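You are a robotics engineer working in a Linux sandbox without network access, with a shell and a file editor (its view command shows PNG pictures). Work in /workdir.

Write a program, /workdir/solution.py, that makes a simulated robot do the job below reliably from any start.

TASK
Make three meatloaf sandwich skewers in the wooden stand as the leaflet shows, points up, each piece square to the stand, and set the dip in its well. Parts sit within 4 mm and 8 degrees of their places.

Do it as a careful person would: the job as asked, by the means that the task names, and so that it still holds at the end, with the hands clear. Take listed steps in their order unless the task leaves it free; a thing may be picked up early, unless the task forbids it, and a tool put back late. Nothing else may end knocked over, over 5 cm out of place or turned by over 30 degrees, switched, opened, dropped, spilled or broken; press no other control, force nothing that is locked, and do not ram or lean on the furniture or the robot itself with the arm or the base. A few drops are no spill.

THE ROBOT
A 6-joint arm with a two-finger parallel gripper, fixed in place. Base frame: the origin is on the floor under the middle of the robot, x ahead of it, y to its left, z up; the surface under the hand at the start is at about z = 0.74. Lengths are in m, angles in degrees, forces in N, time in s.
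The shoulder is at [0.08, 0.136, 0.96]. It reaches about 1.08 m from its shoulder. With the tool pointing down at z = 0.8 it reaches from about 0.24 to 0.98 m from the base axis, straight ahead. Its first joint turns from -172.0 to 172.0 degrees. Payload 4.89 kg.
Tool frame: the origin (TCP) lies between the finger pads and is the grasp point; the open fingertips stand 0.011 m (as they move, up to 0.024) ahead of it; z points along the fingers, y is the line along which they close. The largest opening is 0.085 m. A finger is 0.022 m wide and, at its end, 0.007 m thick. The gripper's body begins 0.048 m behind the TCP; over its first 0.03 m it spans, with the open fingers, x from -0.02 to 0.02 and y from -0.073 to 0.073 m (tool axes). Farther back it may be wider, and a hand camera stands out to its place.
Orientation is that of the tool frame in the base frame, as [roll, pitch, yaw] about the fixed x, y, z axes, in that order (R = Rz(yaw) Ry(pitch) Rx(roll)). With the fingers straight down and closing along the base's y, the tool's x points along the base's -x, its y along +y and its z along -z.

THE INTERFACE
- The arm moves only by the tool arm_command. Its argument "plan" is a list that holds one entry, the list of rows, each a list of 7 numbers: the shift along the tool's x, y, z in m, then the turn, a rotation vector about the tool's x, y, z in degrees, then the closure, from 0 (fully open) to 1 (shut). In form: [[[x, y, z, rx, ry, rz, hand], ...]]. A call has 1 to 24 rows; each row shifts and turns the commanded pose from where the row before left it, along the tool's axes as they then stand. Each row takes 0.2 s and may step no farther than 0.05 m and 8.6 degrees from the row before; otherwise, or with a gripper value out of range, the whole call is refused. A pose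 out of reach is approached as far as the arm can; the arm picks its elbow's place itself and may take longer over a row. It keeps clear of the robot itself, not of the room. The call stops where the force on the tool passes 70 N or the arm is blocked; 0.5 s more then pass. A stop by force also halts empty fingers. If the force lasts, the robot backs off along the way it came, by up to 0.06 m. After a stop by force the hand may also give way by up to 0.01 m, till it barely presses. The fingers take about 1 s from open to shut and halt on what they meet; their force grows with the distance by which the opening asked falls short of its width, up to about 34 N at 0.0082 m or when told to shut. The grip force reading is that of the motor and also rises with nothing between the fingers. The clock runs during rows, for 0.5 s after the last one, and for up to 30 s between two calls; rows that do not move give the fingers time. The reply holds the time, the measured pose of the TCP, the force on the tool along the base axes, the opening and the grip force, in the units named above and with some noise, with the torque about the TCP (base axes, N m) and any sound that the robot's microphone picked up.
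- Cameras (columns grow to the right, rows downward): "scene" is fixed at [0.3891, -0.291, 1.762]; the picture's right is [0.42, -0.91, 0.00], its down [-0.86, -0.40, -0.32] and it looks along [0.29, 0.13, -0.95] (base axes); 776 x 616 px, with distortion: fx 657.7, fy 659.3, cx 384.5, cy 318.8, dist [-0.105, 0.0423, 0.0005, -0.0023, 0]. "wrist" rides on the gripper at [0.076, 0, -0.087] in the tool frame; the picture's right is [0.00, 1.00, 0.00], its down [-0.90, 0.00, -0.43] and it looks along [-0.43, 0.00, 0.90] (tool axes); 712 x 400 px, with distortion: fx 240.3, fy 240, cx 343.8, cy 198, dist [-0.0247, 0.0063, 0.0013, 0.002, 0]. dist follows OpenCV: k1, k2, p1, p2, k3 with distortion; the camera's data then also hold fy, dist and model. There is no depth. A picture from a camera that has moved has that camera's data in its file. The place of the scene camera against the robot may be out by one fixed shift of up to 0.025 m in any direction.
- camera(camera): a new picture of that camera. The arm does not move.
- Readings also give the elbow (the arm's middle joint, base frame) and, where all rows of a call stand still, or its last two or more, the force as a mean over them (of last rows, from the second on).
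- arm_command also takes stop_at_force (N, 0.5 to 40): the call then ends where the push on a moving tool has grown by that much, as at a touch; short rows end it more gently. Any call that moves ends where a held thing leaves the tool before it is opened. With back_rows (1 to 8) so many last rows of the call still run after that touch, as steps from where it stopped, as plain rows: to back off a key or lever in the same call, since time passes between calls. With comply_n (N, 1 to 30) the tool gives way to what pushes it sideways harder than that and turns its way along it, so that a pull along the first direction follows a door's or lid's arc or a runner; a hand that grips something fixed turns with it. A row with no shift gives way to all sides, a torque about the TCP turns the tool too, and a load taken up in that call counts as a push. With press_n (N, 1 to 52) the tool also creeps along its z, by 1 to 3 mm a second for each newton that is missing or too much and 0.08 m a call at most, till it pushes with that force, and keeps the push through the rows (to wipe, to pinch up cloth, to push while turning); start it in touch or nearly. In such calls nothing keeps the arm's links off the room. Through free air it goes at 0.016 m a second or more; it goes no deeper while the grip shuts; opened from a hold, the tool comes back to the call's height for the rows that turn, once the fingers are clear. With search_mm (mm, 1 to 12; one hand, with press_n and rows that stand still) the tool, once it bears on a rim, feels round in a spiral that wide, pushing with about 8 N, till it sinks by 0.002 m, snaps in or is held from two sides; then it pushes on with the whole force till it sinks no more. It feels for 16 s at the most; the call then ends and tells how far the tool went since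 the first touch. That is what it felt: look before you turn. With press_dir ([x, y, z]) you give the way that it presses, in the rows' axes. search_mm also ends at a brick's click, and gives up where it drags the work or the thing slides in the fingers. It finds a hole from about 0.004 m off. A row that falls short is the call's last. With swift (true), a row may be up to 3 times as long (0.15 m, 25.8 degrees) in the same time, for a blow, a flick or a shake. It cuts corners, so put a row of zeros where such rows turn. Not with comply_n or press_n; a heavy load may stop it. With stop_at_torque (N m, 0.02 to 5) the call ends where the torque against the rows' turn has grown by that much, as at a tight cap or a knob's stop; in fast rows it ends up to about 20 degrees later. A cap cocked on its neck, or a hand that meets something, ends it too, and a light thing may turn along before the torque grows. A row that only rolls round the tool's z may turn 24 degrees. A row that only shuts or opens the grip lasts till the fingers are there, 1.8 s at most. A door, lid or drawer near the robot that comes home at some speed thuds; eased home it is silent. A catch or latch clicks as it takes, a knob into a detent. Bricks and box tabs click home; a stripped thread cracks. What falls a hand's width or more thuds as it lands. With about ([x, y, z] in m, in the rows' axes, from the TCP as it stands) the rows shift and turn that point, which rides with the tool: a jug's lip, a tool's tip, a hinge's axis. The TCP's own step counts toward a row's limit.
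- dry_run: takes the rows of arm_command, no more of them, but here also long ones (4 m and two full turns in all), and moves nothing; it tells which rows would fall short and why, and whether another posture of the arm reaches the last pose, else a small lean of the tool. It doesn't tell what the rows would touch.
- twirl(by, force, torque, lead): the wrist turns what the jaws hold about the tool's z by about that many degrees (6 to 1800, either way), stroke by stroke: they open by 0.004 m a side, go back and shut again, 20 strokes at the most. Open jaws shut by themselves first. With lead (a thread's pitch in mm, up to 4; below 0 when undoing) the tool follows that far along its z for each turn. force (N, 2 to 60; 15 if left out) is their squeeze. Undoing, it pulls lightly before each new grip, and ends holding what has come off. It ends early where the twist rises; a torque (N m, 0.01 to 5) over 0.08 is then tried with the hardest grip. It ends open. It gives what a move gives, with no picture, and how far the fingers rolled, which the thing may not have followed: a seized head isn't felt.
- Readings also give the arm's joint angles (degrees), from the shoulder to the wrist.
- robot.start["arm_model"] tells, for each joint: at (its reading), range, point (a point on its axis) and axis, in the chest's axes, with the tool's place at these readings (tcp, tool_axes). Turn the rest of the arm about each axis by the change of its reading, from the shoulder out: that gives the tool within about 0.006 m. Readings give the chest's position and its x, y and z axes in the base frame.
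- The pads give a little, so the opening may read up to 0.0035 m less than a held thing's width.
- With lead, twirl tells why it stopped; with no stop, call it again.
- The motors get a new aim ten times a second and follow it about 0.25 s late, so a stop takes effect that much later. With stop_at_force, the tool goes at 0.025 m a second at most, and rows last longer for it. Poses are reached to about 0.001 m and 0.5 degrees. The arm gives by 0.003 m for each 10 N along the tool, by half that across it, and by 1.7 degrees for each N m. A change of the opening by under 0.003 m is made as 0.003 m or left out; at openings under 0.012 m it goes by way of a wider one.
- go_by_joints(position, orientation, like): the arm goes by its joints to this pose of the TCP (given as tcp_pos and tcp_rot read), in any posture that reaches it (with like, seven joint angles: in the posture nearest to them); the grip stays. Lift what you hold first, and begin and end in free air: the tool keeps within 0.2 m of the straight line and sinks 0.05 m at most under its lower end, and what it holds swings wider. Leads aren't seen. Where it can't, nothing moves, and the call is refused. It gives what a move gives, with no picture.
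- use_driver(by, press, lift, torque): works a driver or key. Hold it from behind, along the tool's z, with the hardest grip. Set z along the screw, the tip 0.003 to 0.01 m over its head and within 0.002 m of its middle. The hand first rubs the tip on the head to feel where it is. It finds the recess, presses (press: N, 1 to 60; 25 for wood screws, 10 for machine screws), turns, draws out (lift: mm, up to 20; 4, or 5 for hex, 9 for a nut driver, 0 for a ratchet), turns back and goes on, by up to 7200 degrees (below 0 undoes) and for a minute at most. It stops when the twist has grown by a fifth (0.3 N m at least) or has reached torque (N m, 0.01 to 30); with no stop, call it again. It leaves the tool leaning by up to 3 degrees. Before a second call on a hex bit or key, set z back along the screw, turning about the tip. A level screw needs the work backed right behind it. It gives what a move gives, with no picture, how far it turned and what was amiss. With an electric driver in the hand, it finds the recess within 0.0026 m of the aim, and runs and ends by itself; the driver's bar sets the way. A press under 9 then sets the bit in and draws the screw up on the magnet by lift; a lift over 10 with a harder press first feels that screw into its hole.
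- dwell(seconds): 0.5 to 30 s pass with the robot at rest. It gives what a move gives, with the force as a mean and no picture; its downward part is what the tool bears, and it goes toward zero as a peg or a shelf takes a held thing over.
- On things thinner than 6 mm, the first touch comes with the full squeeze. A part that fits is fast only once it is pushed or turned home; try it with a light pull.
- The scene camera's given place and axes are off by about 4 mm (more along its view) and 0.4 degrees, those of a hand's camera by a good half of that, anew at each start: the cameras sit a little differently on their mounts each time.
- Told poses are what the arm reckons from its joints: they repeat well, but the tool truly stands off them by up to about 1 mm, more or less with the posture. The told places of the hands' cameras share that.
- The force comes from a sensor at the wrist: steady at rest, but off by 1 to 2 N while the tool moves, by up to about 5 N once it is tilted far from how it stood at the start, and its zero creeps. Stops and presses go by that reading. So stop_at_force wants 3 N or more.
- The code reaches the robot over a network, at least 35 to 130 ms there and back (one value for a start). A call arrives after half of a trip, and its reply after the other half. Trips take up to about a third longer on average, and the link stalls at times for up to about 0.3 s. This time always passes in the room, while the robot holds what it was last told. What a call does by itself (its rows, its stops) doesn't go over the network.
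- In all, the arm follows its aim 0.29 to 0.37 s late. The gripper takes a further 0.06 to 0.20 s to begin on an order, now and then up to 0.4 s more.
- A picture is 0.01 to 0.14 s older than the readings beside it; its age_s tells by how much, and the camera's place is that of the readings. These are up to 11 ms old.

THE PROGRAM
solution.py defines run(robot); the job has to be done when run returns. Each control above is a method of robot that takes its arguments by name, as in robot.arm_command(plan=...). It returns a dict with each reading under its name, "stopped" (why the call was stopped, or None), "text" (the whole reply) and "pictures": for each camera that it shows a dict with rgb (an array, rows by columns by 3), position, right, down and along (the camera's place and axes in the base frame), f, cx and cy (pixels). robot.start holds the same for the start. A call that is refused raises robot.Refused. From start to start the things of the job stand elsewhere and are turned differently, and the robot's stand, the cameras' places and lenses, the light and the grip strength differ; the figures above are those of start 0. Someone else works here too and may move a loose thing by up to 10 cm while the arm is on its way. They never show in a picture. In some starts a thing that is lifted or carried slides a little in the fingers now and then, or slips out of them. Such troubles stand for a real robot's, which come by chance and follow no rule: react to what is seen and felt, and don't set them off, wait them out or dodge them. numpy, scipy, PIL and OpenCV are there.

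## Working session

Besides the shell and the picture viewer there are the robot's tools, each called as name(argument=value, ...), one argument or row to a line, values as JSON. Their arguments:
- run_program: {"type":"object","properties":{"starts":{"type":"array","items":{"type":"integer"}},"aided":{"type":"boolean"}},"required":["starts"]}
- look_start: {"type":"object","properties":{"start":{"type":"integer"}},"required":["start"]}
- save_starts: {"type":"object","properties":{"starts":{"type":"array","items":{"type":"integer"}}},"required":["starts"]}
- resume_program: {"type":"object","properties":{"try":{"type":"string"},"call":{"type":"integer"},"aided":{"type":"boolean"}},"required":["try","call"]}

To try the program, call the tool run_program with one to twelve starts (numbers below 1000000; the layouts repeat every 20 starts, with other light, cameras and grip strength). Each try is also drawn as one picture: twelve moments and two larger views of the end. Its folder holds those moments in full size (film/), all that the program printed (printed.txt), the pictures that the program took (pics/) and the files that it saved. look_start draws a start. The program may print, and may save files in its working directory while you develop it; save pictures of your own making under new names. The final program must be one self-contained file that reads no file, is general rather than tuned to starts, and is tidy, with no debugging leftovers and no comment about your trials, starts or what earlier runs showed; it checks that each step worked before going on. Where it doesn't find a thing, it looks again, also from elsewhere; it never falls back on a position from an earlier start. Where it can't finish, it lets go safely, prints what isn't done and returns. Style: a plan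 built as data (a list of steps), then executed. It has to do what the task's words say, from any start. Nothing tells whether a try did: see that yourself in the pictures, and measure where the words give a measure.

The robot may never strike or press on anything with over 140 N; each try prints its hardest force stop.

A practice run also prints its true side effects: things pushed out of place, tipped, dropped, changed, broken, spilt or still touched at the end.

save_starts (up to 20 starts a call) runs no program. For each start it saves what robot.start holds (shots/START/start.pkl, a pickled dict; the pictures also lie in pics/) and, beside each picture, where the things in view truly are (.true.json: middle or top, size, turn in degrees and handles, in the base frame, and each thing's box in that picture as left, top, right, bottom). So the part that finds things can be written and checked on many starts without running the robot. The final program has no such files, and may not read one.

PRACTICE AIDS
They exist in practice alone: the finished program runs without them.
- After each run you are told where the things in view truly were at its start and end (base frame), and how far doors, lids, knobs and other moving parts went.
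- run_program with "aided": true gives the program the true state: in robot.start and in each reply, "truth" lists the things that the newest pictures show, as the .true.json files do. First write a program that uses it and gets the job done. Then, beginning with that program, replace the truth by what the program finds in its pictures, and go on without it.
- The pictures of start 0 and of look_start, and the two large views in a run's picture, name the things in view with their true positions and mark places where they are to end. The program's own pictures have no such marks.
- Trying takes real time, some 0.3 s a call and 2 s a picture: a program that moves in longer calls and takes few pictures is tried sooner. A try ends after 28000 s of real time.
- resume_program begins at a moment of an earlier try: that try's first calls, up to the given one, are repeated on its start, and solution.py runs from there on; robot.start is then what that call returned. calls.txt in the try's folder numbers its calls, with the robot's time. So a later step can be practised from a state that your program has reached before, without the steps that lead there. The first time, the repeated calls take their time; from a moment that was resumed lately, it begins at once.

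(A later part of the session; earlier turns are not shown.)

```bash
cd /workdir && cat src/a_head.py src/b_view.py
```

```text
"""Make three meatloaf sandwich skewers in the wooden stand and set the dip in its well.

The job is the list PLAN near the end of the file; run() works through it.  Every place
comes from the hand camera, whose mounting is first calibrated on the holes of the stand.
Lengths are in metres, forces in newtons and angles in degrees.
"""
from dataclasses import dataclass
from functools import lru_cache
from typing import Callable

import cv2
import numpy as np
from scipy import ndimage, optimize
from scipy.spatial.transform import Rotation


# --------------------------------------------------------------------------- the parts

@dataclass(frozen=True)
class Kind:
    """A sort of loose part: its measures, the hue of its top and how many there are."""
    name: str
    width: float
    height: float
    is_round: bool
    hue: tuple          # log(red / green), log(blue / green)
    count: int
    grip: float         # the opening for a light hold


TOAST = Kind("toast", 0.046, 0.014, False, (0.26, -0.55), 6, 0.0433)
MEATLOAF = Kind("meatloaf", 0.045, 0.016, False, (0.30, -0.22), 3, 0.0423)
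CHEESE = Kind("cheese", 0.047, 0.010, False, (0.24, -1.05), 1, 0.0449)
TOMATO = Kind("tomato", 0.046, 0.010, True, (0.95, -0.38), 1, 0.0427)
CUCUMBER = Kind("cucumber", 0.044, 0.010, True, (-0.11, -0.38), 1, 0.0421)
DIP = Kind("dip", 0.0446, 0.038, True, (1.20, -0.20), 1, 0.0425)
SKEWER = Kind("skewer", 0.0042, 0.105, True, (0.0, 0.0), 3, 0.0)
FOODS = (TOAST, MEATLOAF, CHEESE, TOMATO, CUCUMBER)

TABLE_Z = 0.74                      # first guess only; heights are measured from the stand
BOARD_THICKNESS = 0.012
BOARD_HUE = np.array([-0.13, 0.06])
FOOD_HOLE = 0.007
DIP_RIM = 0.0208                    # radius of the middle of the pot's rim
SKEWER_POINT = 0.008
SKEWER_LEAN = 0.045                 # largest slope that the play of a hole allows
STAND_SIZE = np.array([0.084, 0.300, 0.024])
STAND_HOLE = 0.005
STAND_HOLE_DEPTH = 0.020
STAND_HOLES = (0.112, 0.040, -0.032)    # along the stand from its middle, as on the leaflet
STAND_WELL = -0.108
WELL_RADIUS = 0.0233
WELL_DEPTH = 0.020
RACK_SIZE = np.array([0.024, 0.126, 0.020])
RACK_PITCH = 0.045

UP = np.array([0.0, 0.0, 1.0])


def dbg(*a): pass #DBG


class Trouble(Exception):
    """A step could not be done."""


# --------------------------------------------------------------------------- geometry

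def turn(axis, degrees):
    return Rotation.from_euler(axis, degrees, degrees=True).as_matrix()


def tipped(lean):
    """The rotation by a horizontal rotation vector, in radians."""
    return Rotation.from_rotvec([lean[0], lean[1], 0.0]).as_matrix()


def pointing_down(yaw, pitch=0.0):
    """Tool axes with the fingers down; at yaw 0 the camera is on the robot's side."""
    return turn("z", yaw) @ turn("y", 180.0 + pitch)


def wrap(degrees, period=360.0):
    return (degrees + period / 2) % period - period / 2


def unit(vector):
    return vector / np.linalg.norm(vector, axis=-1, keepdims=True)


def at_height(point, z):
    return np.array([point[0], point[1], z])


def flat_distance(a, b):
    return float(np.hypot(a[0] - b[0], a[1] - b[1]))


def circle(radius, count=24):
    angles = np.arange(count) * 2 * np.pi / count
    return radius * np.column_stack([np.cos(angles), np.sin(angles), np.zeros(count)])


def plane_grid(middle, half, step):
    """Points of a level rectangle; rows run along x and columns along y."""
    xs, ys = (np.arange(-round(h / step), round(h / step) + 1) * step for h in half)
    return np.stack(np.broadcast_arrays(xs[:, None], ys[None, :], 0.0), -1) + middle


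@dataclass
class Block:
    """A box or an upright cylinder, placed by the middle of its top face."""
    top: np.ndarray
    axes: np.ndarray
    size: np.ndarray
    is_round: bool = False
    kind: Kind = None

    @classmethod
    def of(cls, kind, top, axes=None):
        size = np.array([kind.width, kind.width, kind.height])
        return cls(np.array(top, float), np.eye(3) if axes is None else axes, size, kind.is_round, kind)

    @property
    def middle(self):
        return self.top - self.axes[:, 2] * self.size[2] / 2

    @property
    def yaw(self):
        return float(np.degrees(np.arctan2(self.axes[1, 0], self.axes[0, 0])))

    @property
    def tilt(self):
        return float(np.degrees(np.arccos(np.clip(self.axes[2, 2], -1, 1))))

    def point(self, x=0.0, y=0.0, z=0.0):
        return self.top + self.axes @ [x, y, z]

    def local(self, points):
        return (points - self.top) @ self.axes

    def surface(self, spacing=0.006):
        """Points on the block's sides."""
        ring = circle(1.0, 32)
        ring /= 1.0 if self.is_round else np.abs(ring).max(1, keepdims=True)
        depths = np.linspace(0, self.size[2], 2 + int(self.size[2] / spacing))
        return self.top + (ring * self.size / 2 - depths[:, None, None] * UP).reshape(-1, 3) @ self.axes.T

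    def beside(self, points):
        """Signed distance of points from the block's outline, in the plane of its top."""
        local = self.local(points)[..., :2]
        if self.is_round:
            return np.linalg.norm(local, axis=-1) - self.size[0] / 2
        out = np.abs(local) - self.size[:2] / 2
        return np.linalg.norm(np.maximum(out, 0), axis=-1) + np.minimum(out.max(-1), 0)

    def distance(self, points):
        """Signed distance of points from the block."""
        side = self.beside(points)
        over = np.abs(self.local(points)[..., 2] + self.size[2] / 2) - self.size[2] / 2
        return np.hypot(np.maximum(side, 0), np.maximum(over, 0)) + np.minimum(np.maximum(side, over), 0)


# --------------------------------------------------------------------------- pictures

class View:
    """A picture of the hand camera with its geometry and a correction of its mounting."""

    def __init__(self, picture, mount=np.zeros(6), hand=()):
        self.rgb = np.asarray(picture["rgb"], np.float32)
        told = np.column_stack([picture[name] for name in ("right", "down", "along")])
        self.told_axes = Rotation.from_matrix(told).as_matrix()
        self.told_position = np.array(picture["position"], float)
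        self.focal = np.array([picture["f"], picture.get("fy", picture["f"])])
        self.principal = np.array([picture["cx"], picture["cy"]])
        self.dist = np.array(picture.get("dist", np.zeros(5)), float)
        self.remount(mount)
        self.clear = np.ones(self.rgb.shape[:2], np.float32)
        for corners in hand:
            self.cover(corners)

    def remount(self, mount):
        self.position = self.told_position + self.told_axes @ mount[:3]
        self.axes = self.told_axes @ Rotation.from_rotvec(mount[3:]).as_matrix()

    def cover(self, corners):
        """Mark what a convex body hides."""
        hull = cv2.convexHull(np.round(self.pixels(corners)).astype(np.int32))
        cv2.fillConvexPoly(self.clear, hull, 0.0)
        cv2.polylines(self.clear, [hull], True, 0.0, 7)

    def pixels(self, points):
        local = (points - self.position) @ self.axes
        x, y = (np.clip(local[..., i] / np.maximum(local[..., 2], 1e-3), -2.5, 2.5) for i in (0, 1))
        k1, k2, p1, p2, k3 = self.dist
        r2 = x * x + y * y
        radial = 1 + r2 * (k1 + r2 * (k2 + r2 * k3))
        bent = np.stack([x * radial + 2 * p1 * x * y + p2 * (r2 + 2 * x * x),
                         y * radial + p1 * (r2 + 2 * y * y) + 2 * p2 * x * y], -1)
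        return bent * self.focal + self.principal

    def ray(self, pixel):
        matrix = np.array([[self.focal[0], 0, self.principal[0]], [0, self.focal[1], self.principal[1]], [0, 0, 1]])
        ideal = cv2.undistortPoints(np.array([[pixel]], float), matrix, self.dist)[0, 0]
        return unit(self.axes @ [*ideal, 1.0])

    def slide(self, point, anchor, normal=UP):
        """Where the line of sight through a point meets the plane through an anchor."""
        sight = point - self.position
        return self.position + sight * ((anchor - self.position) @ normal) / (sight @ normal)

    def _sample(self, image, points, border):
        pixels = self.pixels(points).astype(np.float32)
        table = pixels.reshape(len(pixels), -1, 2)
        values = cv2.remap(image, table, None, cv2.INTER_LINEAR, borderMode=border)
        return values.reshape(pixels.shape[:-1] + image.shape[2:])

    def colours(self, points):
        return self._sample(self.rgb, points, cv2.BORDER_REPLICATE)

    def sees(self, points):
        return self._sample(self.clear, points, cv2.BORDER_CONSTANT) > 0.99


def hue_of(colours):
    logs = np.log(colours + 4.0)
    return np.stack([logs[..., 0] - logs[..., 1], logs[..., 2] - logs[..., 1]], -1)


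def blueness(colours):
    """From 0 on wood and food to 1 on the board."""
    ratio = (colours[..., 2] + 4.0) / (colours[..., 0] + 4.0)
    return np.clip((ratio - 0.75) / 0.2, 0, 1)


def peaks(score, floor, reach):
    """Indices of the local maxima above a floor, the highest first."""
    found = np.argwhere((score == ndimage.maximum_filter(score, reach)) & (score > floor))
    return [tuple(index) for index in sorted(found, key=lambda index: -score[tuple(index)])]


def ring_extreme(image, radius, pick, count=12):
    """For each cell, the least or greatest value on a ring of cells round it."""
    shifts = np.round(circle(radius, count)[:, :2]).astype(int)
    return pick([np.roll(image, shift, (0, 1)) for shift in shifts], axis=0)


def find_dots(view, grid, diameter, floor=0.22):
    """Dark dots of about the given diameter on a level grid of points."""
    step = grid[1, 0, 0] - grid[0, 0, 0]
    light = np.log(view.colours(grid).max(-1) + 8.0)
    light = ndimage.gaussian_filter(light, 0.2 * diameter / step)
    depth = ring_extreme(light, 1.2 * diameter / step, np.min) - light
    depth *= ndimage.minimum_filter(view.sees(grid), round(3 * diameter / step), mode="constant")
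    return [grid[index] for index in peaks(depth, floor, round(2 * diameter / step))]


def climb(score, start, steps, rounds=12):
    """Raise a score, which takes a stack of parameter rows, by trying steps that shrink."""
    moves = np.stack(np.meshgrid(*[(0, -1, 1)] * len(start)), -1).reshape(-1, len(start))
    best, steps = np.array(start, float), np.array(steps, float)
    for _ in range(rounds):
        values = score(best + moves * steps)
        best = best + moves[values.argmax()] * steps
        if values.argmax() == 0:
            steps = steps / 2
    return best, float(values.max())


def centre_dot(view, point, diameter, axes=np.eye(3), reach=0.0025):
    """The exact middle of the dark dot within reach of a point, in the plane of the axes; None if there is none."""
    spokes = circle(1.0, 32) @ axes.T
    blur = max(0.12 * diameter, 0.9 * np.linalg.norm(point - view.position) / view.focal[0])

    def rises(shifts):
        middles = (point + shifts @ axes[:, :2].T)[:, None]
        inner, outer = (view.colours(middles + spokes * (diameter / 2 + k * blur)).max(-1) + 8.0 for k in (-1, 1))
        return (outer - inner) / (outer + inner)

    def score(shifts):
        rise = rises(shifts)
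        return (rise / (np.abs(rise) + 0.4)).mean(1)

    shifts = plane_grid(np.zeros(3), (reach, reach), diameter / 14).reshape(-1, 3)[:, :2]
    shift, _ = climb(score, shifts[score(shifts).argmax()], (diameter / 28,) * 2, 6)
    middle = point + axes[:, :2] @ shift
    is_dot = np.percentile(rises(shift[None]), 20) > 0.06
    return middle if is_dot and view.sees(middle + spokes * 0.7 * diameter).all() else None


def triangulate(sightings):
    """The point nearest to lines of sight, given as (view, point), and its largest miss."""
    across = [np.eye(3) - np.outer(*[unit(point - view.position)] * 2) for view, point in sightings]
    origins = [view.position for view, _ in sightings]
    point = np.linalg.solve(sum(across), sum(a @ o for a, o in zip(across, origins)))
    return point, max(np.linalg.norm(a @ (point - o)) for a, o in zip(across, origins))
```

```bash
cd /workdir && cat src/c_stand.py
```

```text
# --------------------------------------------------------------------------- the fixed things

def find_stand(view):
    """The stand as a brown rectangle on the blue board, roughly; None if it is not in view."""
    step = 0.004
    top_z = TABLE_Z + BOARD_THICKNESS + STAND_SIZE[2]
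    grid = plane_grid(at_height(view.position, top_z), (0.6, 0.6), step)
    seen = view.sees(grid)
    blue = np.where(seen, blueness(view.colours(grid)), 0.5).astype(np.float32)
    patch = plane_grid(np.zeros(3), (0.19, 0.19), step)
    best, stand = 0.6, None
    for yaw in range(-90, 90, 2):
        block = Block(np.zeros(3), turn("z", yaw), STAND_SIZE)
        beside = block.beside(patch)
        inside, band = beside < -0.004, (beside > 0.006) & (beside < 0.022)
        score = cv2.filter2D(blue, -1, (band / band.sum() - inside / inside.sum()).astype(np.float32))
        index = np.unravel_index(score.argmax(), score.shape)
        if score[index] > best:
            best, stand = score[index], Block(grid[index], block.axes, STAND_SIZE)
    return stand


def stand_holes(stand):
    return np.array([stand.point(y=y) for y in STAND_HOLES])


def stand_from_holes(holes):
    along = unit(at_height(holes[0] - holes[-1], 0.0))
    axes = np.column_stack([np.cross(along, UP), along, UP])
    return Block(holes.mean(0) - along * np.mean(STAND_HOLES), axes, STAND_SIZE)


def orient_stand(view, rough):
    """The stand placed by its three holes, which also tell the end with the well; None if not seen."""
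    dots = find_dots(view, plane_grid(rough.top, (0.17, 0.17), 0.001), STAND_HOLE, floor=0.12)
    best, stand = 0.002, None
    for flip in (0, 180):
        guess = stand_holes(Block(rough.top, rough.axes @ turn("z", flip), STAND_SIZE))
        near = [[dot for dot in dots if flat_distance(dot, hole) < 0.014] for hole in guess]
        for holes in (np.array([a, b, c]) for a in near[0] for b in near[1] for c in near[2]):
            miss = np.linalg.norm(holes[0] + holes[2] - 2 * holes[1]) / 2
            if miss < best:
                best, stand = miss, stand_from_holes(holes)
    return stand


def calibrate(views, stand):
    """Fit the camera's mounting and the stand's place to the holes as seen in several views."""
    marks = list(stand_holes(stand))
    sizes = [STAND_HOLE] * 3
    for sighting in spot_foods(views[0], stand.top[2] - STAND_SIZE[2]):
        if 0.02 < stand.beside(sighting.point) < 0.15:
            marks.append(sighting.point)
            sizes.append(FOOD_HOLE)
    seen = []
    for view in views:
        for index, (mark, size) in enumerate(zip(marks, sizes)):
            dots = find_dots(view, plane_grid(mark, (0.022, 0.022), 0.001), size)
            dot = centre_dot(view, dots[0], size) if dots else None
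            if dot is not None and unit(view.position - dot)[2] > 0.5:
                seen.append((view, index, view.pixels(dot)))
    if min(sum(index == hole for _, index, _ in seen) for hole in range(3)) < 3:
        return None

    def unpack(x):
        placed = Block(x[6:9], turn("z", np.degrees(x[9])), STAND_SIZE)
        return x[:6], placed, np.vstack([stand_holes(placed), x[10:].reshape(-1, 3)])

    def misses(x):
        mount, _, points = unpack(x)
        for view in views:
            view.remount(mount)
        in_pictures = [view.pixels(points[index]) - pixel for view, index, pixel in seen]
        return np.concatenate(in_pictures + [mount[:3] / 0.02, mount[3:] / 0.03, x[10:] - start[10:]])

    start = np.concatenate([np.zeros(6), stand.top, [np.radians(stand.yaw)], *marks[3:]])
    fit = optimize.least_squares(misses, start, x_scale=0.001, loss="cauchy", f_scale=0.5)
    if np.median(np.abs(misses(fit.x)[:2 * len(seen)])) > 0.6:
        return None
    return unpack(fit.x)[:2]


def find_board(views, stand):
    """The blue board, from the straight edges between blue and wood round the stand."""
    step = 0.001
    grid = plane_grid(stand.point(z=-STAND_SIZE[2]), (0.36, 0.62), 0.003)
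    blue = sum(view.sees(grid) * (blueness(view.colours(grid)) - 0.5) for view in views) > 0
    labels, _ = ndimage.label(ndimage.binary_opening(blue, iterations=3))
    board = labels == 1 + np.bincount(labels.ravel(), minlength=2)[1:].argmax()
    if board.sum() * 0.003 ** 2 < 0.08:
        return None
    (x, y), size, yaw = cv2.minAreaRect(np.float32(grid[board][:, :2] * 1000))
    middle, size = np.array([x / 1000, y / 1000, grid[0, 0, 2]]), np.array(size) / 1000
    offsets = np.arange(-0.04, 0.02, step)

    def edge(axes, axis, sign):
        lengthwise = np.linspace(-0.45, 0.45, 80)[:, None, None] * size[1 - axis] * axes[:, 1 - axis]
        points = middle + lengthwise + sign * (size[axis] / 2 + offsets[:, None]) * axes[:, axis]
        seen = np.array([view.sees(points).all(1) for view in views])
        blue = np.array([blueness(view.colours(points)) for view in views])[seen].reshape(-1, len(offsets))
        drop = -ndimage.gaussian_filter1d(blue, 1.5, axis=1, order=1).sum(0)
        return drop.max(), sign * (size[axis] / 2 + offsets[drop.argmax()])

    def sides(axes):
        return np.array([[edge(axes, axis, sign) for sign in (-1, 1)] for axis in (0, 1)])

    axes = max((turn("z", yaw + more) for more in np.arange(-3, 3.1, 0.25)), key=lambda a: sides(a)[..., 0].sum())
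    limits = sides(axes)[..., 1]
    return Block(middle + axes[:, :2] @ limits.mean(1), axes, np.array([*np.ptp(limits, axis=1), BOARD_THICKNESS]))


class Clutter:
    """Whatever stands beside the board and is not a part, such as the leaflet, taken as a steep mound."""
    STEP = 0.004
    SLOPE = 0.35

    def __init__(self, views, board, things):
        self.table_z = board.top[2] - BOARD_THICKNESS
        grid = plane_grid(at_height(board.top, self.table_z), (0.40, 0.60), self.STEP)
        self.corner = grid[0, 0, :2]
        beside = board.beside(grid)
        looks, wood = np.zeros(grid.shape[:2]), np.zeros(grid.shape[:2], bool)
        for view in views:
            seen = view.sees(grid)
            hue = hue_of(view.colours(grid))
            fringe = seen & (beside > 0.01) & (beside < 0.035)
            if fringe.sum() > 200:
                wood |= seen & (np.linalg.norm(hue - np.median(hue[fringe], 0), axis=-1) < 0.13)
                looks += seen
        other = (looks > 0) & ~ndimage.binary_opening(wood) & (beside > 0.008)
        for thing in things:
            other &= thing.beside(grid) > 0.008
        other = ndimage.binary_opening(other, iterations=2)
        self.gap = (ndimage.distance_transform_edt(~other) - ndimage.distance_transform_edt(other)) * self.STEP

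    def distance(self, points):
        cells = np.moveaxis((points[..., :2] - self.corner) / self.STEP, -1, 0)
        gap = ndimage.map_coordinates(self.gap, cells, order=1, mode="nearest")
        return gap + self.SLOPE * (points[..., 2] - self.table_z)


# --------------------------------------------------------------------------- the skewers

@dataclass
class Shaft:
    """A standing skewer: a point of its axis inside the hole, and its slope."""
    pivot: np.ndarray
    slope: np.ndarray

    def at(self, z):
        return at_height(self.pivot[:2] + self.slope * (z - self.pivot[2]), z)


def find_rack(views, stand, board):
    """The rack, from the row of three thin upright lines that stand in it; None if they are not seen."""
    step = 0.002
    reach = np.abs(stand.axes.T @ board.axes) @ board.size / 2
    grid = plane_grid(np.zeros(3), reach[:2], step) @ stand.axes.T + board.top
    total, looks = np.zeros(grid.shape[:2]), np.zeros(grid.shape[:2])
    for view in views:
        sight = (grid - view.position) * [1, 1, 0]
        aside = 0.0045 * np.cross(unit(sight + 1e-9), UP)
        ridge = []
        for height in np.linspace(RACK_SIZE[2] + 0.008, 0.085, 7):
            left, mid, right = (np.log(view.colours(grid + UP * height + k * aside) + 8.0) for k in (-1, 0, 1))
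            rise = np.minimum(left - mid, right - mid).clip(0) + np.minimum(mid - left, mid - right).clip(0)
            ridge.append(np.sqrt(np.minimum(rise.max(-1), 0.4)))
        good = view.sees(grid + UP * 0.03) & view.sees(grid + UP * 0.085) & (np.linalg.norm(sight, axis=-1) > 0.08)
        total += good * np.log(ndimage.maximum_filter(np.mean(ridge, 0), 2) + 0.05)
        looks += good
    line = (np.exp(total / np.maximum(looks, 1)) - 0.05) * (looks > 2) * (stand.beside(grid) > 0.008)
    row = np.min([ndimage.shift(line, (0, k * RACK_PITCH / step), order=1) for k in (-1, 0, 1)], axis=0)
    index = np.unravel_index(row.argmax(), row.shape)
    if row[index] < 0.2:
        return None
    dbg('rack score', row[index], [row[i] for i in peaks(row,0,15)[1:2]])
    return Block(grid[index] + UP * RACK_SIZE[2], stand.axes, RACK_SIZE)


def fit_shaft(views, pivot, low, high, play):
    """Fit the two edges of a standing skewer between two heights, its pivot within play of the given one.

    None if the views show no skewer there.
    """
    step = 0.0002
    offsets = np.arange(-75, 76) * step
    heights = np.arange(low, high, 0.0015)
    shifts = plane_grid(np.zeros(3), (play, play), 0.0004).reshape(-1, 1, 3)
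    slopes = plane_grid(np.zeros(3), (SKEWER_LEAN,) * 2, 0.003).reshape(-1, 3)
    slopes = slopes[None, np.linalg.norm(slopes, axis=1) <= SKEWER_LEAN] + UP
    ends = [pivot + shifts + slopes * (z - pivot[2]) for z in (low, high)]
    share = np.linspace(0, 1, len(heights))[:, None, None]
    lines = np.arange(len(offsets))[:, None] * (1 - share) + np.arange(len(offsets)) * share
    scores = []
    for view in views:
        ahead = unit(at_height(pivot - view.position, 0.0))
        aside = np.cross(ahead, UP)
        strip = at_height(pivot, 0.0) + heights[:, None, None] * UP + offsets[:, None] * aside
        seen = view.sees(strip)[:, 40:-40].all(1)
        if seen.mean() < 0.5:
            continue
        light = np.log(view.colours(strip) + 8.0)
        slope = ndimage.gaussian_filter(light, (1.0, 1.5, 0), order=(0, 1, 0), mode="nearest")
        edge = np.linalg.norm(slope, axis=-1) / step * 0.001
        edge = edge / (edge + 0.3)
        left, right = (ndimage.shift(edge, (0, k * SKEWER.width / 2 / step), order=1) for k in (-1, 1))
        pair = np.sqrt(left * right)
        table = np.mean([np.interp(lines[i], np.arange(len(offsets)), pair[i]) for i in np.flatnonzero(seen)], 0)
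        cells = []
        for end in ends:
            sight = end - view.position
            cells.append((sight @ aside) * ((pivot - view.position) @ ahead) / (sight @ ahead) / step + 75)
        scores.append(ndimage.map_coordinates(table, cells, order=1) - np.median(table))
    if len(scores) < 2:
        return None
    score = np.mean(scores, 0)
    i, j = np.unravel_index(score.argmax(), score.shape)
    dbg('shaft', shifts[i, 0, :2] * 1000, np.degrees(slopes[0, j, :2]), np.array([s[i,j] for s in scores]), np.array([s.max() for s in scores]))
    contrast = np.median([one[i, j] for one in scores])
    return Shaft(pivot + shifts[i, 0], slopes[0, j, :2]) if contrast > 0.12 else None
```

```bash
cd /workdir && cat src/d_things.py
```

```text
# --------------------------------------------------------------------------- the loose things

@dataclass
class Sighting:
    """The hole of a piece in one view, with the look of the face round it."""
    view: View
    point: np.ndarray
    hue: np.ndarray
    mottle: float


def ground_in_view(view, z, step):
    """A level grid under the camera, and where the view on it is steep enough to judge."""
    height = view.position[2] - z
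    grid = plane_grid(at_height(view.position, z), (height, height), step)
    good = view.sees(grid) & (np.linalg.norm(grid - at_height(view.position, z), axis=-1) < 1.1 * height)
    rows, columns = np.flatnonzero(good.any(1)), np.flatnonzero(good.any(0))
    return grid[rows[0]:rows[-1] + 1, columns[0]:columns[-1] + 1]


def face_look(view, top, axes=np.eye(3)):
    """The hue of a piece's face, how it changes round the hole, and how mottled it is."""
    disc = top + np.stack([circle(radius, 32) for radius in (0.009, 0.0115, 0.014)], 1) @ axes.T
    colours = view.colours(disc)
    hues = hue_of(colours)
    hue = np.median(hues, (0, 1))
    uneven = np.percentile(np.linalg.norm(hues.mean(1) - hue, axis=-1), 85)
    green = np.log(colours[..., 1] + 8.0)
    mottle = np.median(np.abs(green - (np.roll(green, 2, 0) + np.roll(green, -2, 0)) / 2))
    return hue, uneven, mottle


def hue_miss(hue, kind):
    """How unlike a kind's hue this is; with the strong colours, glare or shade counts less."""
    miss = hue - kind.hue
    deeper = unit(np.array(kind.hue))
    if np.linalg.norm(kind.hue) > 0.9:
        miss = miss - deeper * (miss @ deeper) * (1.0 if miss @ deeper > 0 else 0.4)
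    return float(np.linalg.norm(miss))


def looks_like(hue, kind):
    return hue_miss(hue, kind) < 0.36 * np.linalg.norm(kind.hue)


def colour_cast(views, board):
    """The tint of light and camera, read off the board."""
    grid = plane_grid(np.zeros(3), board.size[:2] / 2, 0.01) @ board.axes.T + board.top
    colours = np.vstack([view.colours(grid)[view.sees(grid)] for view in views])
    return np.median(hue_of(colours[blueness(colours) > 0.9]), 0) - BOARD_HUE


def spot_foods(view, board_z):
    """Pierced pieces in one view: a dark dot in an evenly coloured face."""
    found = []
    for dot in find_dots(view, ground_in_view(view, board_z + 0.012, 0.001), FOOD_HOLE):
        hue, uneven, mottle = face_look(view, dot)
        if uneven < 0.15 + 0.3 * np.linalg.norm(hue) ** 2 and min(hue_miss(hue, kind) for kind in FOODS) < 0.35:
            dot = centre_dot(view, dot, FOOD_HOLE)
            if dot is not None:
                found.append(Sighting(view, dot, hue, mottle))
    return found


def match_holes(sightings, board_z):
    """Group sightings of the same hole; gives (point, sightings) for each hole."""
    def agrees(sighting, point):
        gap = np.linalg.norm(sighting.view.slide(sighting.point, point) - point)
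        return gap < 0.008 * np.linalg.norm(point - sighting.view.position)

    groups = []
    for index, a in enumerate(sightings):
        for b in sightings[:index]:
            apart = unit(a.point - a.view.position) @ unit(b.point - b.view.position) < np.cos(np.radians(12))
            if a.view is not b.view and apart and flat_distance(a.point, b.point) < 0.08:
                point, _ = triangulate([(a.view, a.point), (b.view, b.point)])
                if -0.008 < point[2] - board_z < 0.075 and agrees(a, point):
                    group = [s for s in sightings if agrees(s, point)]
                    groups.append(group)
    holes, used = [], set()
    for group in sorted(groups, key=len, reverse=True):
        if len(group) > 1 and not used & set(map(id, group)):
            used |= set(map(id, group))
            holes.append((triangulate([(s.view, s.point) for s in group])[0], group))
    return holes


def outline(kind):
    """Points on the upper edge of a piece, in runs of four, and the outward direction at each."""
    if kind.is_round:
        outward = circle(1.0, 48)
        return (outward * kind.width / 2).reshape(-1, 4, 3), outward.reshape(-1, 4, 3)
    outward = np.repeat(circle(1.0, 4), 12, 0)
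    lengthwise = np.cross(UP, outward) * np.tile(np.linspace(-0.42, 0.42, 12), 4)[:, None]
    return ((outward / 2 + lengthwise) * kind.width).reshape(-1, 4, 3), outward.reshape(-1, 4, 3)


def edge_support(views, kind, tops, axes):
    """How well the pictures show a piece's edges, from 0 to 1, for each of a stack of poses."""
    rim, outward = outline(kind)
    rim, outward = (np.einsum("nij,rkj->nrki", axes, v) for v in (rim - 0.0004 * outward, outward))
    normal = axes[:, None, None, :, 2]
    upper = rim + tops[:, None, None] - 0.0004 * normal
    total = weights = 0.0
    for view in views:
        sight = unit(upper - view.position)
        across = unit(np.cross(np.cross(normal, outward), sight))
        across *= 0.9 * np.linalg.norm(tops[0] - view.position) / view.focal[0]
        facing = np.clip(-(sight * outward).sum(-1).mean(-1) / 0.15, 0, 1)
        for points, weight in ((upper, 1 - 0.6 * facing), (upper - normal * (kind.height - 0.0008), 0.6 * facing)):
            jump = np.log((view.colours(points + across) + 8.0) / (view.colours(points - across) + 8.0))
            jump = np.linalg.norm(jump.mean(2), axis=-1)
            weight = weight * view.sees(points).all(-1)
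            total = total + (weight * jump / (jump + 0.25)).sum(-1)
            weights = weights + weight.sum(-1)
    return total / np.maximum(weights, 1e-6)


def leaning_axes(rows):
    """Axes for rows of (yaw, lean about x, lean about y), in degrees."""
    lean = Rotation.from_rotvec(np.column_stack([rows[:, 1:], np.zeros(len(rows))]), degrees=True)
    return (lean * Rotation.from_euler("z", rows[:, :1], degrees=True)).as_matrix()


def fit_piece(views, kind, top, may_lie_flat):
    """The pose of a piece whose hole is at top, and the support that its edges give."""
    def score(rows):
        return edge_support(views, kind, np.tile(top, (len(rows), 1)), leaning_axes(rows))

    yaws = [0.0] if kind.is_round else np.arange(0.0, 90.0, 4.0)
    spin = 0.0 if kind.is_round else 2.0
    rows = np.array([(yaw, 0, 0) for yaw in yaws])
    flat = climb(score, rows[score(rows).argmax()], (spin, 0, 0), 5)
    rows = np.array([(yaw, *lean[:2]) for yaw in yaws for tilt in (8, 15, 22, 29, 37) for lean in circle(tilt, 2 + tilt // 2)])
    leaning = max((climb(score, row, (spin, 3, 3), 8) for row in rows[np.argsort(-score(rows))[:3]]), key=lambda fit: fit[1])
    is_flat = may_lie_flat and (np.hypot(*leaning[0][1:]) < 8 or leaning[1] < 1.1 * flat[1])
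    row, support = flat if is_flat else leaning
    return Block.of(kind, top, leaning_axes(row[None])[0]), support


def find_foods(views, board, stand, cast, wanted):
    """The loose pieces that at least two of the views show, each with its kind and pose."""
    board_z = board.top[2]
    found = []
    for top, group in match_holes([s for view in views for s in spot_foods(view, board_z)], board_z):
        if not wanted(top) or np.median([s.mottle for s in group]) > 0.1:
            continue
        hue = max((s.hue - cast for s in group), key=np.linalg.norm)
        nearest = sorted((s.view for s in group), key=lambda view: np.linalg.norm(view.position - top))[:3]
        best, piece = 0.2, None
        for kind in FOODS:
            if looks_like(hue, kind):
                rests = min(abs(top[2] - kind.height - z) for z in (board_z, board_z - BOARD_THICKNESS, stand.top[2]))
                thing, support = fit_piece(nearest, kind, top, rests < 0.003)
                thing.support=support; thing.hue=hue; thing.mottle=np.mean([s.mottle for s in group]); thing.miss=hue_miss(hue,kind) #DBG
                if support - hue_miss(hue, kind) > best:
                    best, piece = support - hue_miss(hue, kind), thing
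        if piece is not None:
            found.append(piece)
    return found


def rim_support(views, tops, axes):
    """How well the pictures show the pot's white rim, from 0 to 1, for each of a stack of poses."""
    outward = np.einsum("nij,kj->nki", axes, circle(1.0, 32))
    total = weights = 0.0
    for view in views:
        reach = max(0.0028, 2.2 * np.linalg.norm(tops[0] - view.position) / view.focal[0])
        inner, rim, outer = (np.log(view.colours(tops[:, None] + outward * (DIP_RIM + k * reach)) + 8.0) for k in (-1, 0, 1))
        step_in = (rim - inner)[..., 1:].mean(-1).clip(0)
        step_out = (rim - outer).max(-1).clip(0)
        seen = view.sees(tops[:, None] + outward * DIP_RIM)
        total = total + (seen * (0.6 * step_in / (step_in + 0.4) + 0.4 * step_out / (step_out + 0.2))).sum(-1)
        weights = weights + seen.sum(-1)
    return total / np.maximum(weights, 24)


def fit_pot(views, guess):
    """The pose of the pot whose rim is near a guess, and the support that the rim gives."""
    def score(rows):
        return rim_support(views, rows[:, :3], leaning_axes(np.column_stack([np.zeros(len(rows)), rows[:, 3:]])))

    fits = []
    for lean in (np.zeros(3), *circle(18.0, 6)):
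        rows = np.array([(*point, *lean[:2]) for dz in np.arange(-0.012, 0.013, 0.004)
                         for point in plane_grid(guess + UP * dz, (0.012, 0.012), 0.002).reshape(-1, 3)])
        fits.append(climb(score, rows[score(rows).argmax()], (0.001, 0.001, 0.002, 5, 5)))
    row, support = max(fits, key=lambda fit: fit[1])
    if np.hypot(*row[3:]) < 6:
        row, support = climb(score, (*row[:3], 0, 0), (0.0005, 0.0005, 0.0005, 0, 0), 6)
    return Block.of(DIP, row[:3], leaning_axes(np.array([[0, *row[3:]]]))[0]), support


def find_pot(views, board, foods):
    """The pot as a red disc inside a white rim; None if the views do not show it."""
    step = 0.002
    rim_z = board.top[2] + DIP.height - 0.004
    guesses = []
    for view in views:
        grid = ground_in_view(view, rim_z - 0.006, step)
        red = np.clip((hue_of(view.colours(grid))[..., 0] - 0.5) / 0.3, 0, 1) * view.sees(grid)
        red = ndimage.gaussian_filter(red, 0.008 / step)
        for index in peaks(red, 0.3, 15):
            if all(flat_distance(view.slide(grid[index], food.top), food.top) > 0.02 for food in foods):
                guesses.append((red[index], grid[index]))
    best, pot, tried = 0.3, None, []
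    for _, guess in sorted(guesses, key=lambda guess: -guess[0]):
        if len(tried) < 4 and all(flat_distance(guess, other) > 0.02 for other in tried):
            tried.append(guess)
            guess = at_height(np.mean([g for _, g in guesses if flat_distance(g, guess) < 0.02], 0), rim_z)
            showing = [view for view in views if view.sees(guess + circle(0.02, 8)).all()]
            showing = sorted(showing, key=lambda view: np.linalg.norm(view.position - guess))[:3]
            if len(showing) > 1:
                thing, support = fit_pot(showing, guess)
                if support > best:
                    best, pot = support, thing
    return pot




def sight_top(view, thing, reach):
    """Where one view puts the middle of a thing's top, within reach and in the plane of that top; else None."""
    if thing.kind is not DIP:
        return centre_dot(view, thing.top, FOOD_HOLE, thing.axes, reach)

    def score(shifts):
        return rim_support([view], thing.top + shifts @ thing.axes[:, :2].T, np.tile(thing.axes, (len(shifts), 1, 1)))

    shifts = plane_grid(np.zeros(3), (reach, reach), 0.001).reshape(-1, 3)[:, :2]
    shift, support = climb(score, shifts[score(shifts).argmax()], (0.0005, 0.0005), 6)
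    dbg('rim', round(support, 2))
    return thing.top + thing.axes[:, :2] @ shift if support > 0.35 else None


def lies_as_known(view, thing):
    """Whether a view shows a thing where it is thought to be, and turned that way."""
    top = sight_top(view, thing, 0.004)
    dbg('lies_as_known', None if top is None else (thing.local(top) * 1000, thing.kind is DIP or edge_support([view], thing.kind, top[None], thing.axes[None])))
    if top is None or np.linalg.norm(top - thing.top) > 0.0025:
        return False
    return thing.is_round or edge_support([view], thing.kind, top[None], thing.axes[None])[0] > 0.25


def fit_stacked(views, kind, top, cast):
    """The pose of a level piece on a skewer, with its top near a point; None if there is no such piece."""
    def score(rows):
        return edge_support(views, kind, rows[:, :3], leaning_axes(np.column_stack([rows[:, 3], np.zeros((len(rows), 2))])))

    yaws = [0.0] if kind.is_round else np.arange(-45.0, 45.0, 3.0)
    rows = np.array([(*point, yaw) for point in plane_grid(top, (0.0036, 0.0036), 0.0012).reshape(-1, 3) for yaw in yaws])
    row, support = climb(score, rows[score(rows).argmax()], (0.0006, 0.0006, 0.0006, 0.0 if kind.is_round else 1.5))
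    hue = max((face_look(view, row[:3])[0] - cast for view in views), key=np.linalg.norm)
    dbg('fit_stacked', kind.name, (row[:3] - top) * 1000, row[3], round(support, 2), hue, round(hue_miss(hue, kind), 2))
    return Block.of(kind, row[:3], turn("z", row[3])) if support > 0.3 and looks_like(hue, kind) else None
```

```bash
cd /workdir && cat src/e_hand.py
```

```text
# --------------------------------------------------------------------------- the arm

FULL_OPENING = 0.085
PAD_HALF_WIDTH = 0.011
PALM = 0.048                        # behind the TCP
CAMERA = np.array([0.076, 0.0, -0.087])
BASE_AXIS = np.array([0.06, 0.0, 0.96])
ARM_SPAN = 0.802                    # shoulder to wrist with the elbow still a little bent
WRIST_ASIDE, WRIST_LINK, WRIST_TO_TCP, WRIST_RADIUS = 0.134, 0.100, 0.242, 0.07
ROLL_LIMIT = 160.0
HOLD = 4.5                          # grip force on food, which dents from 7 N on
GRIP_STIFFNESS = 2800.0             # N/m
HOVER = 0.032                       # over a thing, before taking it and after leaving it


def fingertip(opening):
    """How far the fingertips stand ahead of the TCP."""
    return 0.011 + 0.92 * (np.sqrt(0.05715 ** 2 - (opening / 2 - 0.0049) ** 2) - 0.043)


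def heading(axes):
    """The tool's yaw, as in pointing_down."""
    return float(np.degrees(np.arctan2(-axes[0, 1], axes[1, 1])))


def hand_boxes(opening):
    """The hand as boxes (low corner, high corner) in the tool frame; the last three are out of the camera's view."""
    tip, half = fingertip(opening), opening / 2
    finger = [((-PAD_HALF_WIDTH, half, tip - 0.007), (PAD_HALF_WIDTH, half + 0.0075, tip)),
              ((-PAD_HALF_WIDTH, half, tip - 0.038), (PAD_HALF_WIDTH, half + 0.0125, tip - 0.007)),
              ((-0.02, half, tip - 0.065), (0.02, half + 0.031, tip - 0.038)),
              ((-0.02, half, -0.10), (0.02, min(half + 0.045, 0.074), tip - 0.065))]
    boxes = finger + [((x0, -y1, z0), (x1, -y0, z1)) for (x0, y0, z0), (x1, y1, z1) in finger]
    boxes += [((-0.02, -0.045, -0.08), (0.02, 0.045, -PALM)),
              ((-0.04, -0.04, -0.20), (0.04, 0.04, -0.08)),
              ((0.068, -0.018, -0.12), (0.107, 0.018, -0.078)),
              ((-0.062, -0.022, -0.127), (-0.035, 0.022, -0.078))]
    return np.array(boxes)


def box_points(low, high, spacing=np.inf):
    """Points on the faces of a box; its corners alone if no spacing is given."""
    lines = [np.linspace(a, b, 2 + int((b - a) / spacing)) for a, b in zip(low, high)]
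    points = np.stack(np.meshgrid(*lines), -1).reshape(-1, 3)
    return points[(np.isclose(points, low) | np.isclose(points, high)).any(1)]


@lru_cache(maxsize=None)
def hand_points(opening):
    return np.vstack([box_points(low, high, 0.004 if high[2] > -0.02 else 0.009) for low, high in hand_boxes(opening)])


def wrist_joints(position, axes):
    """The middles of the two wrist housings and the arm's azimuth for a tool pose."""
    last = position - WRIST_TO_TCP * axes[:, 2]
    out = last - BASE_AXIS
    azimuth = np.arctan2(out[1], out[0]) - np.arcsin(min(1.0, WRIST_ASIDE / np.hypot(out[0], out[1])))
    shoulder_axis = np.array([-np.sin(azimuth), np.cos(azimuth), 0.0])
    first = last - WRIST_ASIDE * shoulder_axis - WRIST_LINK * unit(np.cross(axes[:, 2], shoulder_axis))
    return np.array([first, last]), np.degrees(azimuth)


def in_reach(position, axes):
    joints, azimuth = wrist_joints(position, axes)
    return 0.25 < np.linalg.norm(joints[0] - BASE_AXIS) < ARM_SPAN and abs(azimuth - heading(axes)) < ROLL_LIMIT


def drawn_in(position, axes):
    """The position, drawn toward the robot as far as needed to be in reach; None if that does not help."""
    inward = unit(at_height(BASE_AXIS - position, 0.0))
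    return next((position + inward * way for way in np.arange(0, 0.4, 0.005) if in_reach(position + inward * way, axes)), None)


def between(start, end, share):
    """The pose at a share of the way between two poses; the tool never turns through its back."""
    yaws = heading(start[1]), heading(end[1])
    first, last = turn("z", -yaws[0]) @ start[1], turn("z", -yaws[1]) @ end[1]
    lean = Rotation.from_rotvec(share * Rotation.from_matrix(first.T @ last).as_rotvec()).as_matrix()
    return start[0] + share * (end[0] - start[0]), turn("z", yaws[0] + share * (yaws[1] - yaws[0])) @ first @ lean


class Hand:
    """Moves the tool to poses in the base frame and keeps track of the commanded pose and of what is held."""

    def __init__(self, robot):
        self.robot = robot
        self.reading = robot.start
        self.position, self.axes = self.measured()
        self.opening = FULL_OPENING
        self.mount = np.zeros(6)
        self.load = None            # what is held, as a Block in the tool frame

    def measured(self):
        axes = Rotation.from_euler("xyz", self.reading["tcp_rot"], degrees=True).as_matrix()
        return np.array(self.reading["tcp_pos"], float), axes

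    def command(self, rows, **options):
        closure = float(np.clip(1 - self.opening / FULL_OPENING, 0, 1))
        plan = [[[*map(float, row), closure] for row in rows]]
        self.reading = self.robot.arm_command(plan=plan, **options)
        stopped = self.reading["stopped"]
        if stopped:
            self.position, self.axes = self.measured()
            dbg('stopped', stopped[:60], self.reading['force'], self.position, self.reading['width'], self.reading['finger_force'])
        if self.load is not None and not self.grips():
            name, self.load = self.load.kind.name, None
            raise Trouble(f"the {name} slipped out of the fingers")
        return stopped

    def move(self, position, axes=None, step=0.045, force=None):
        """Go straight to a pose; with a force, stop at a touch.  Tells whether the pose was reached."""
        start = self.position, self.axes
        end = np.array(position, float), self.axes if axes is None else axes
        swing = abs(heading(end[1]) - heading(start[1])) + np.degrees(np.arccos(np.clip(start[1][:, 2] @ end[1][:, 2], -1, 1)))
        count = int(max(1, np.ceil(np.linalg.norm(end[0] - start[0]) / step), np.ceil(swing / 7.5)))
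        poses = [between(start, end, k / count) for k in range(count + 1)]
        rows = [[*(a[1].T @ (b[0] - a[0])), *Rotation.from_matrix(a[1].T @ b[1]).as_rotvec(degrees=True)]
                for a, b in zip(poses, poses[1:])] + [[0.0] * 6]
        options = {} if force is None else {"stop_at_force": force}
        self.position, self.axes = end
        stopped = None
        while rows and not stopped:
            stopped, rows = self.command(rows[:24], **options), rows[24:]
        now = self.measured()
        arrived = not stopped and np.linalg.norm(now[0] - end[0]) < 0.004
        self.position, self.axes = between(end, now, 0.3 if arrived else 1.0)
        if not arrived and force is None:
            raise Trouble(f"the arm did not get there ({stopped})")
        return arrived

    def rise(self, height, step=0.012):
        self.move(drawn_in(self.position + UP * height, self.axes), step=step)

    def search(self, press, reach_mm):
        """Feel for a hole under the held thing and push it in."""
        self.command([[0.0] * 6] * 3, press_n=press, search_mm=reach_mm, press_dir=[float(v) for v in self.axes.T @ -UP])
        self.position, self.axes = self.measured()
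        dbg('search', self.reading['text'].split('\n')[-1], self.reading['force'], self.position)

    def set_opening(self, opening):
        self.opening = float(np.clip(opening, 0.0, FULL_OPENING))
        self.command([[0.0] * 6] * 2)

    def close_on(self, kind):
        """Close until the hold is firm but leaves no dent; tells whether such a thing is between the fingers."""
        opening = kind.grip
        while opening > kind.width - 0.0065:
            self.set_opening(opening)
            force = self.reading["finger_force"]
            dbg('grip', kind.name, round(opening * 1000, 1), self.reading['width'], force, self.reading['force'])
            if force > 0.6 * HOLD:
                return abs(self.reading["width"] - kind.width + 0.001) < 0.004
            self.set_opening(kind.width + 0.004)        # the jaws make no small changes
            opening -= (HOLD - force) / GRIP_STIFFNESS
        return False

    def grips(self):
        return self.reading["width"] > self.opening + 0.0004 or self.reading["finger_force"] > 1.0

    def hold(self, thing):
        """Note a thing as held: the pads have centred it and turned it square to themselves."""
        held = self.to_tool(thing)
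        swing = np.degrees(np.arctan2(-held.axes[0, 2], -held.axes[2, 2]))
        self.load = Block.of(thing.kind, held.top * [1, 0, 1], turn("y", 180.0 + swing))

    def release(self, opening):
        self.load = None
        self.set_opening(opening)

    def sight_load(self, reach):
        """Correct the held thing's place by a picture; tells whether it was seen within reach of that place."""
        held = self.to_base(self.load)
        top = sight_top(self.look(), held, 0.008)
        dbg('load', held.kind.name, self.load.top * 1000, None if top is None else self.measured()[1].T @ (top - held.top) * 1000, self.reading['finger_force'])
        if top is None or np.linalg.norm(top - held.top) > reach:
            return False
        self.load.top = self.load.top + self.measured()[1].T @ (top - held.top)
        return True

    def check_load(self):
        if not self.sight_load(0.0015):
            raise Trouble(f"the {self.load.kind.name} has slid in the fingers")

    def holds_level(self):
        return self.load.tilt > 173

    def outline(self):
        """Points on the hand and on what it holds, in the tool frame."""
        points = hand_points(self.opening)
        return points if self.load is None else np.vstack([points, self.load.surface()])

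    def to_tool(self, block):
        position, axes = self.measured()
        return Block(axes.T @ (block.top - position), axes.T @ block.axes, block.size, block.is_round, block.kind)

    def to_base(self, block):
        position, axes = self.measured()
        return Block(position + axes @ block.top, axes @ block.axes, block.size, block.is_round, block.kind)

    def pose_for(self, top, axes):
        """The tool pose that gives the held thing this pose."""
        tool_axes = axes @ self.load.axes.T
        return top - tool_axes @ self.load.top, tool_axes

    def look(self):
        position, axes = self.measured()
        picture = self.robot.camera(camera="wrist")["pictures"]["wrist"]
        boxes = hand_boxes(self.reading["width"])[:-3]
        return View(picture, self.mount, [position + box_points(*box) @ axes.T for box in boxes])

    def look_past_load(self):
        view = self.look()
        if self.load is not None:
            view.cover(self.to_base(self.load).surface())
        return view
```

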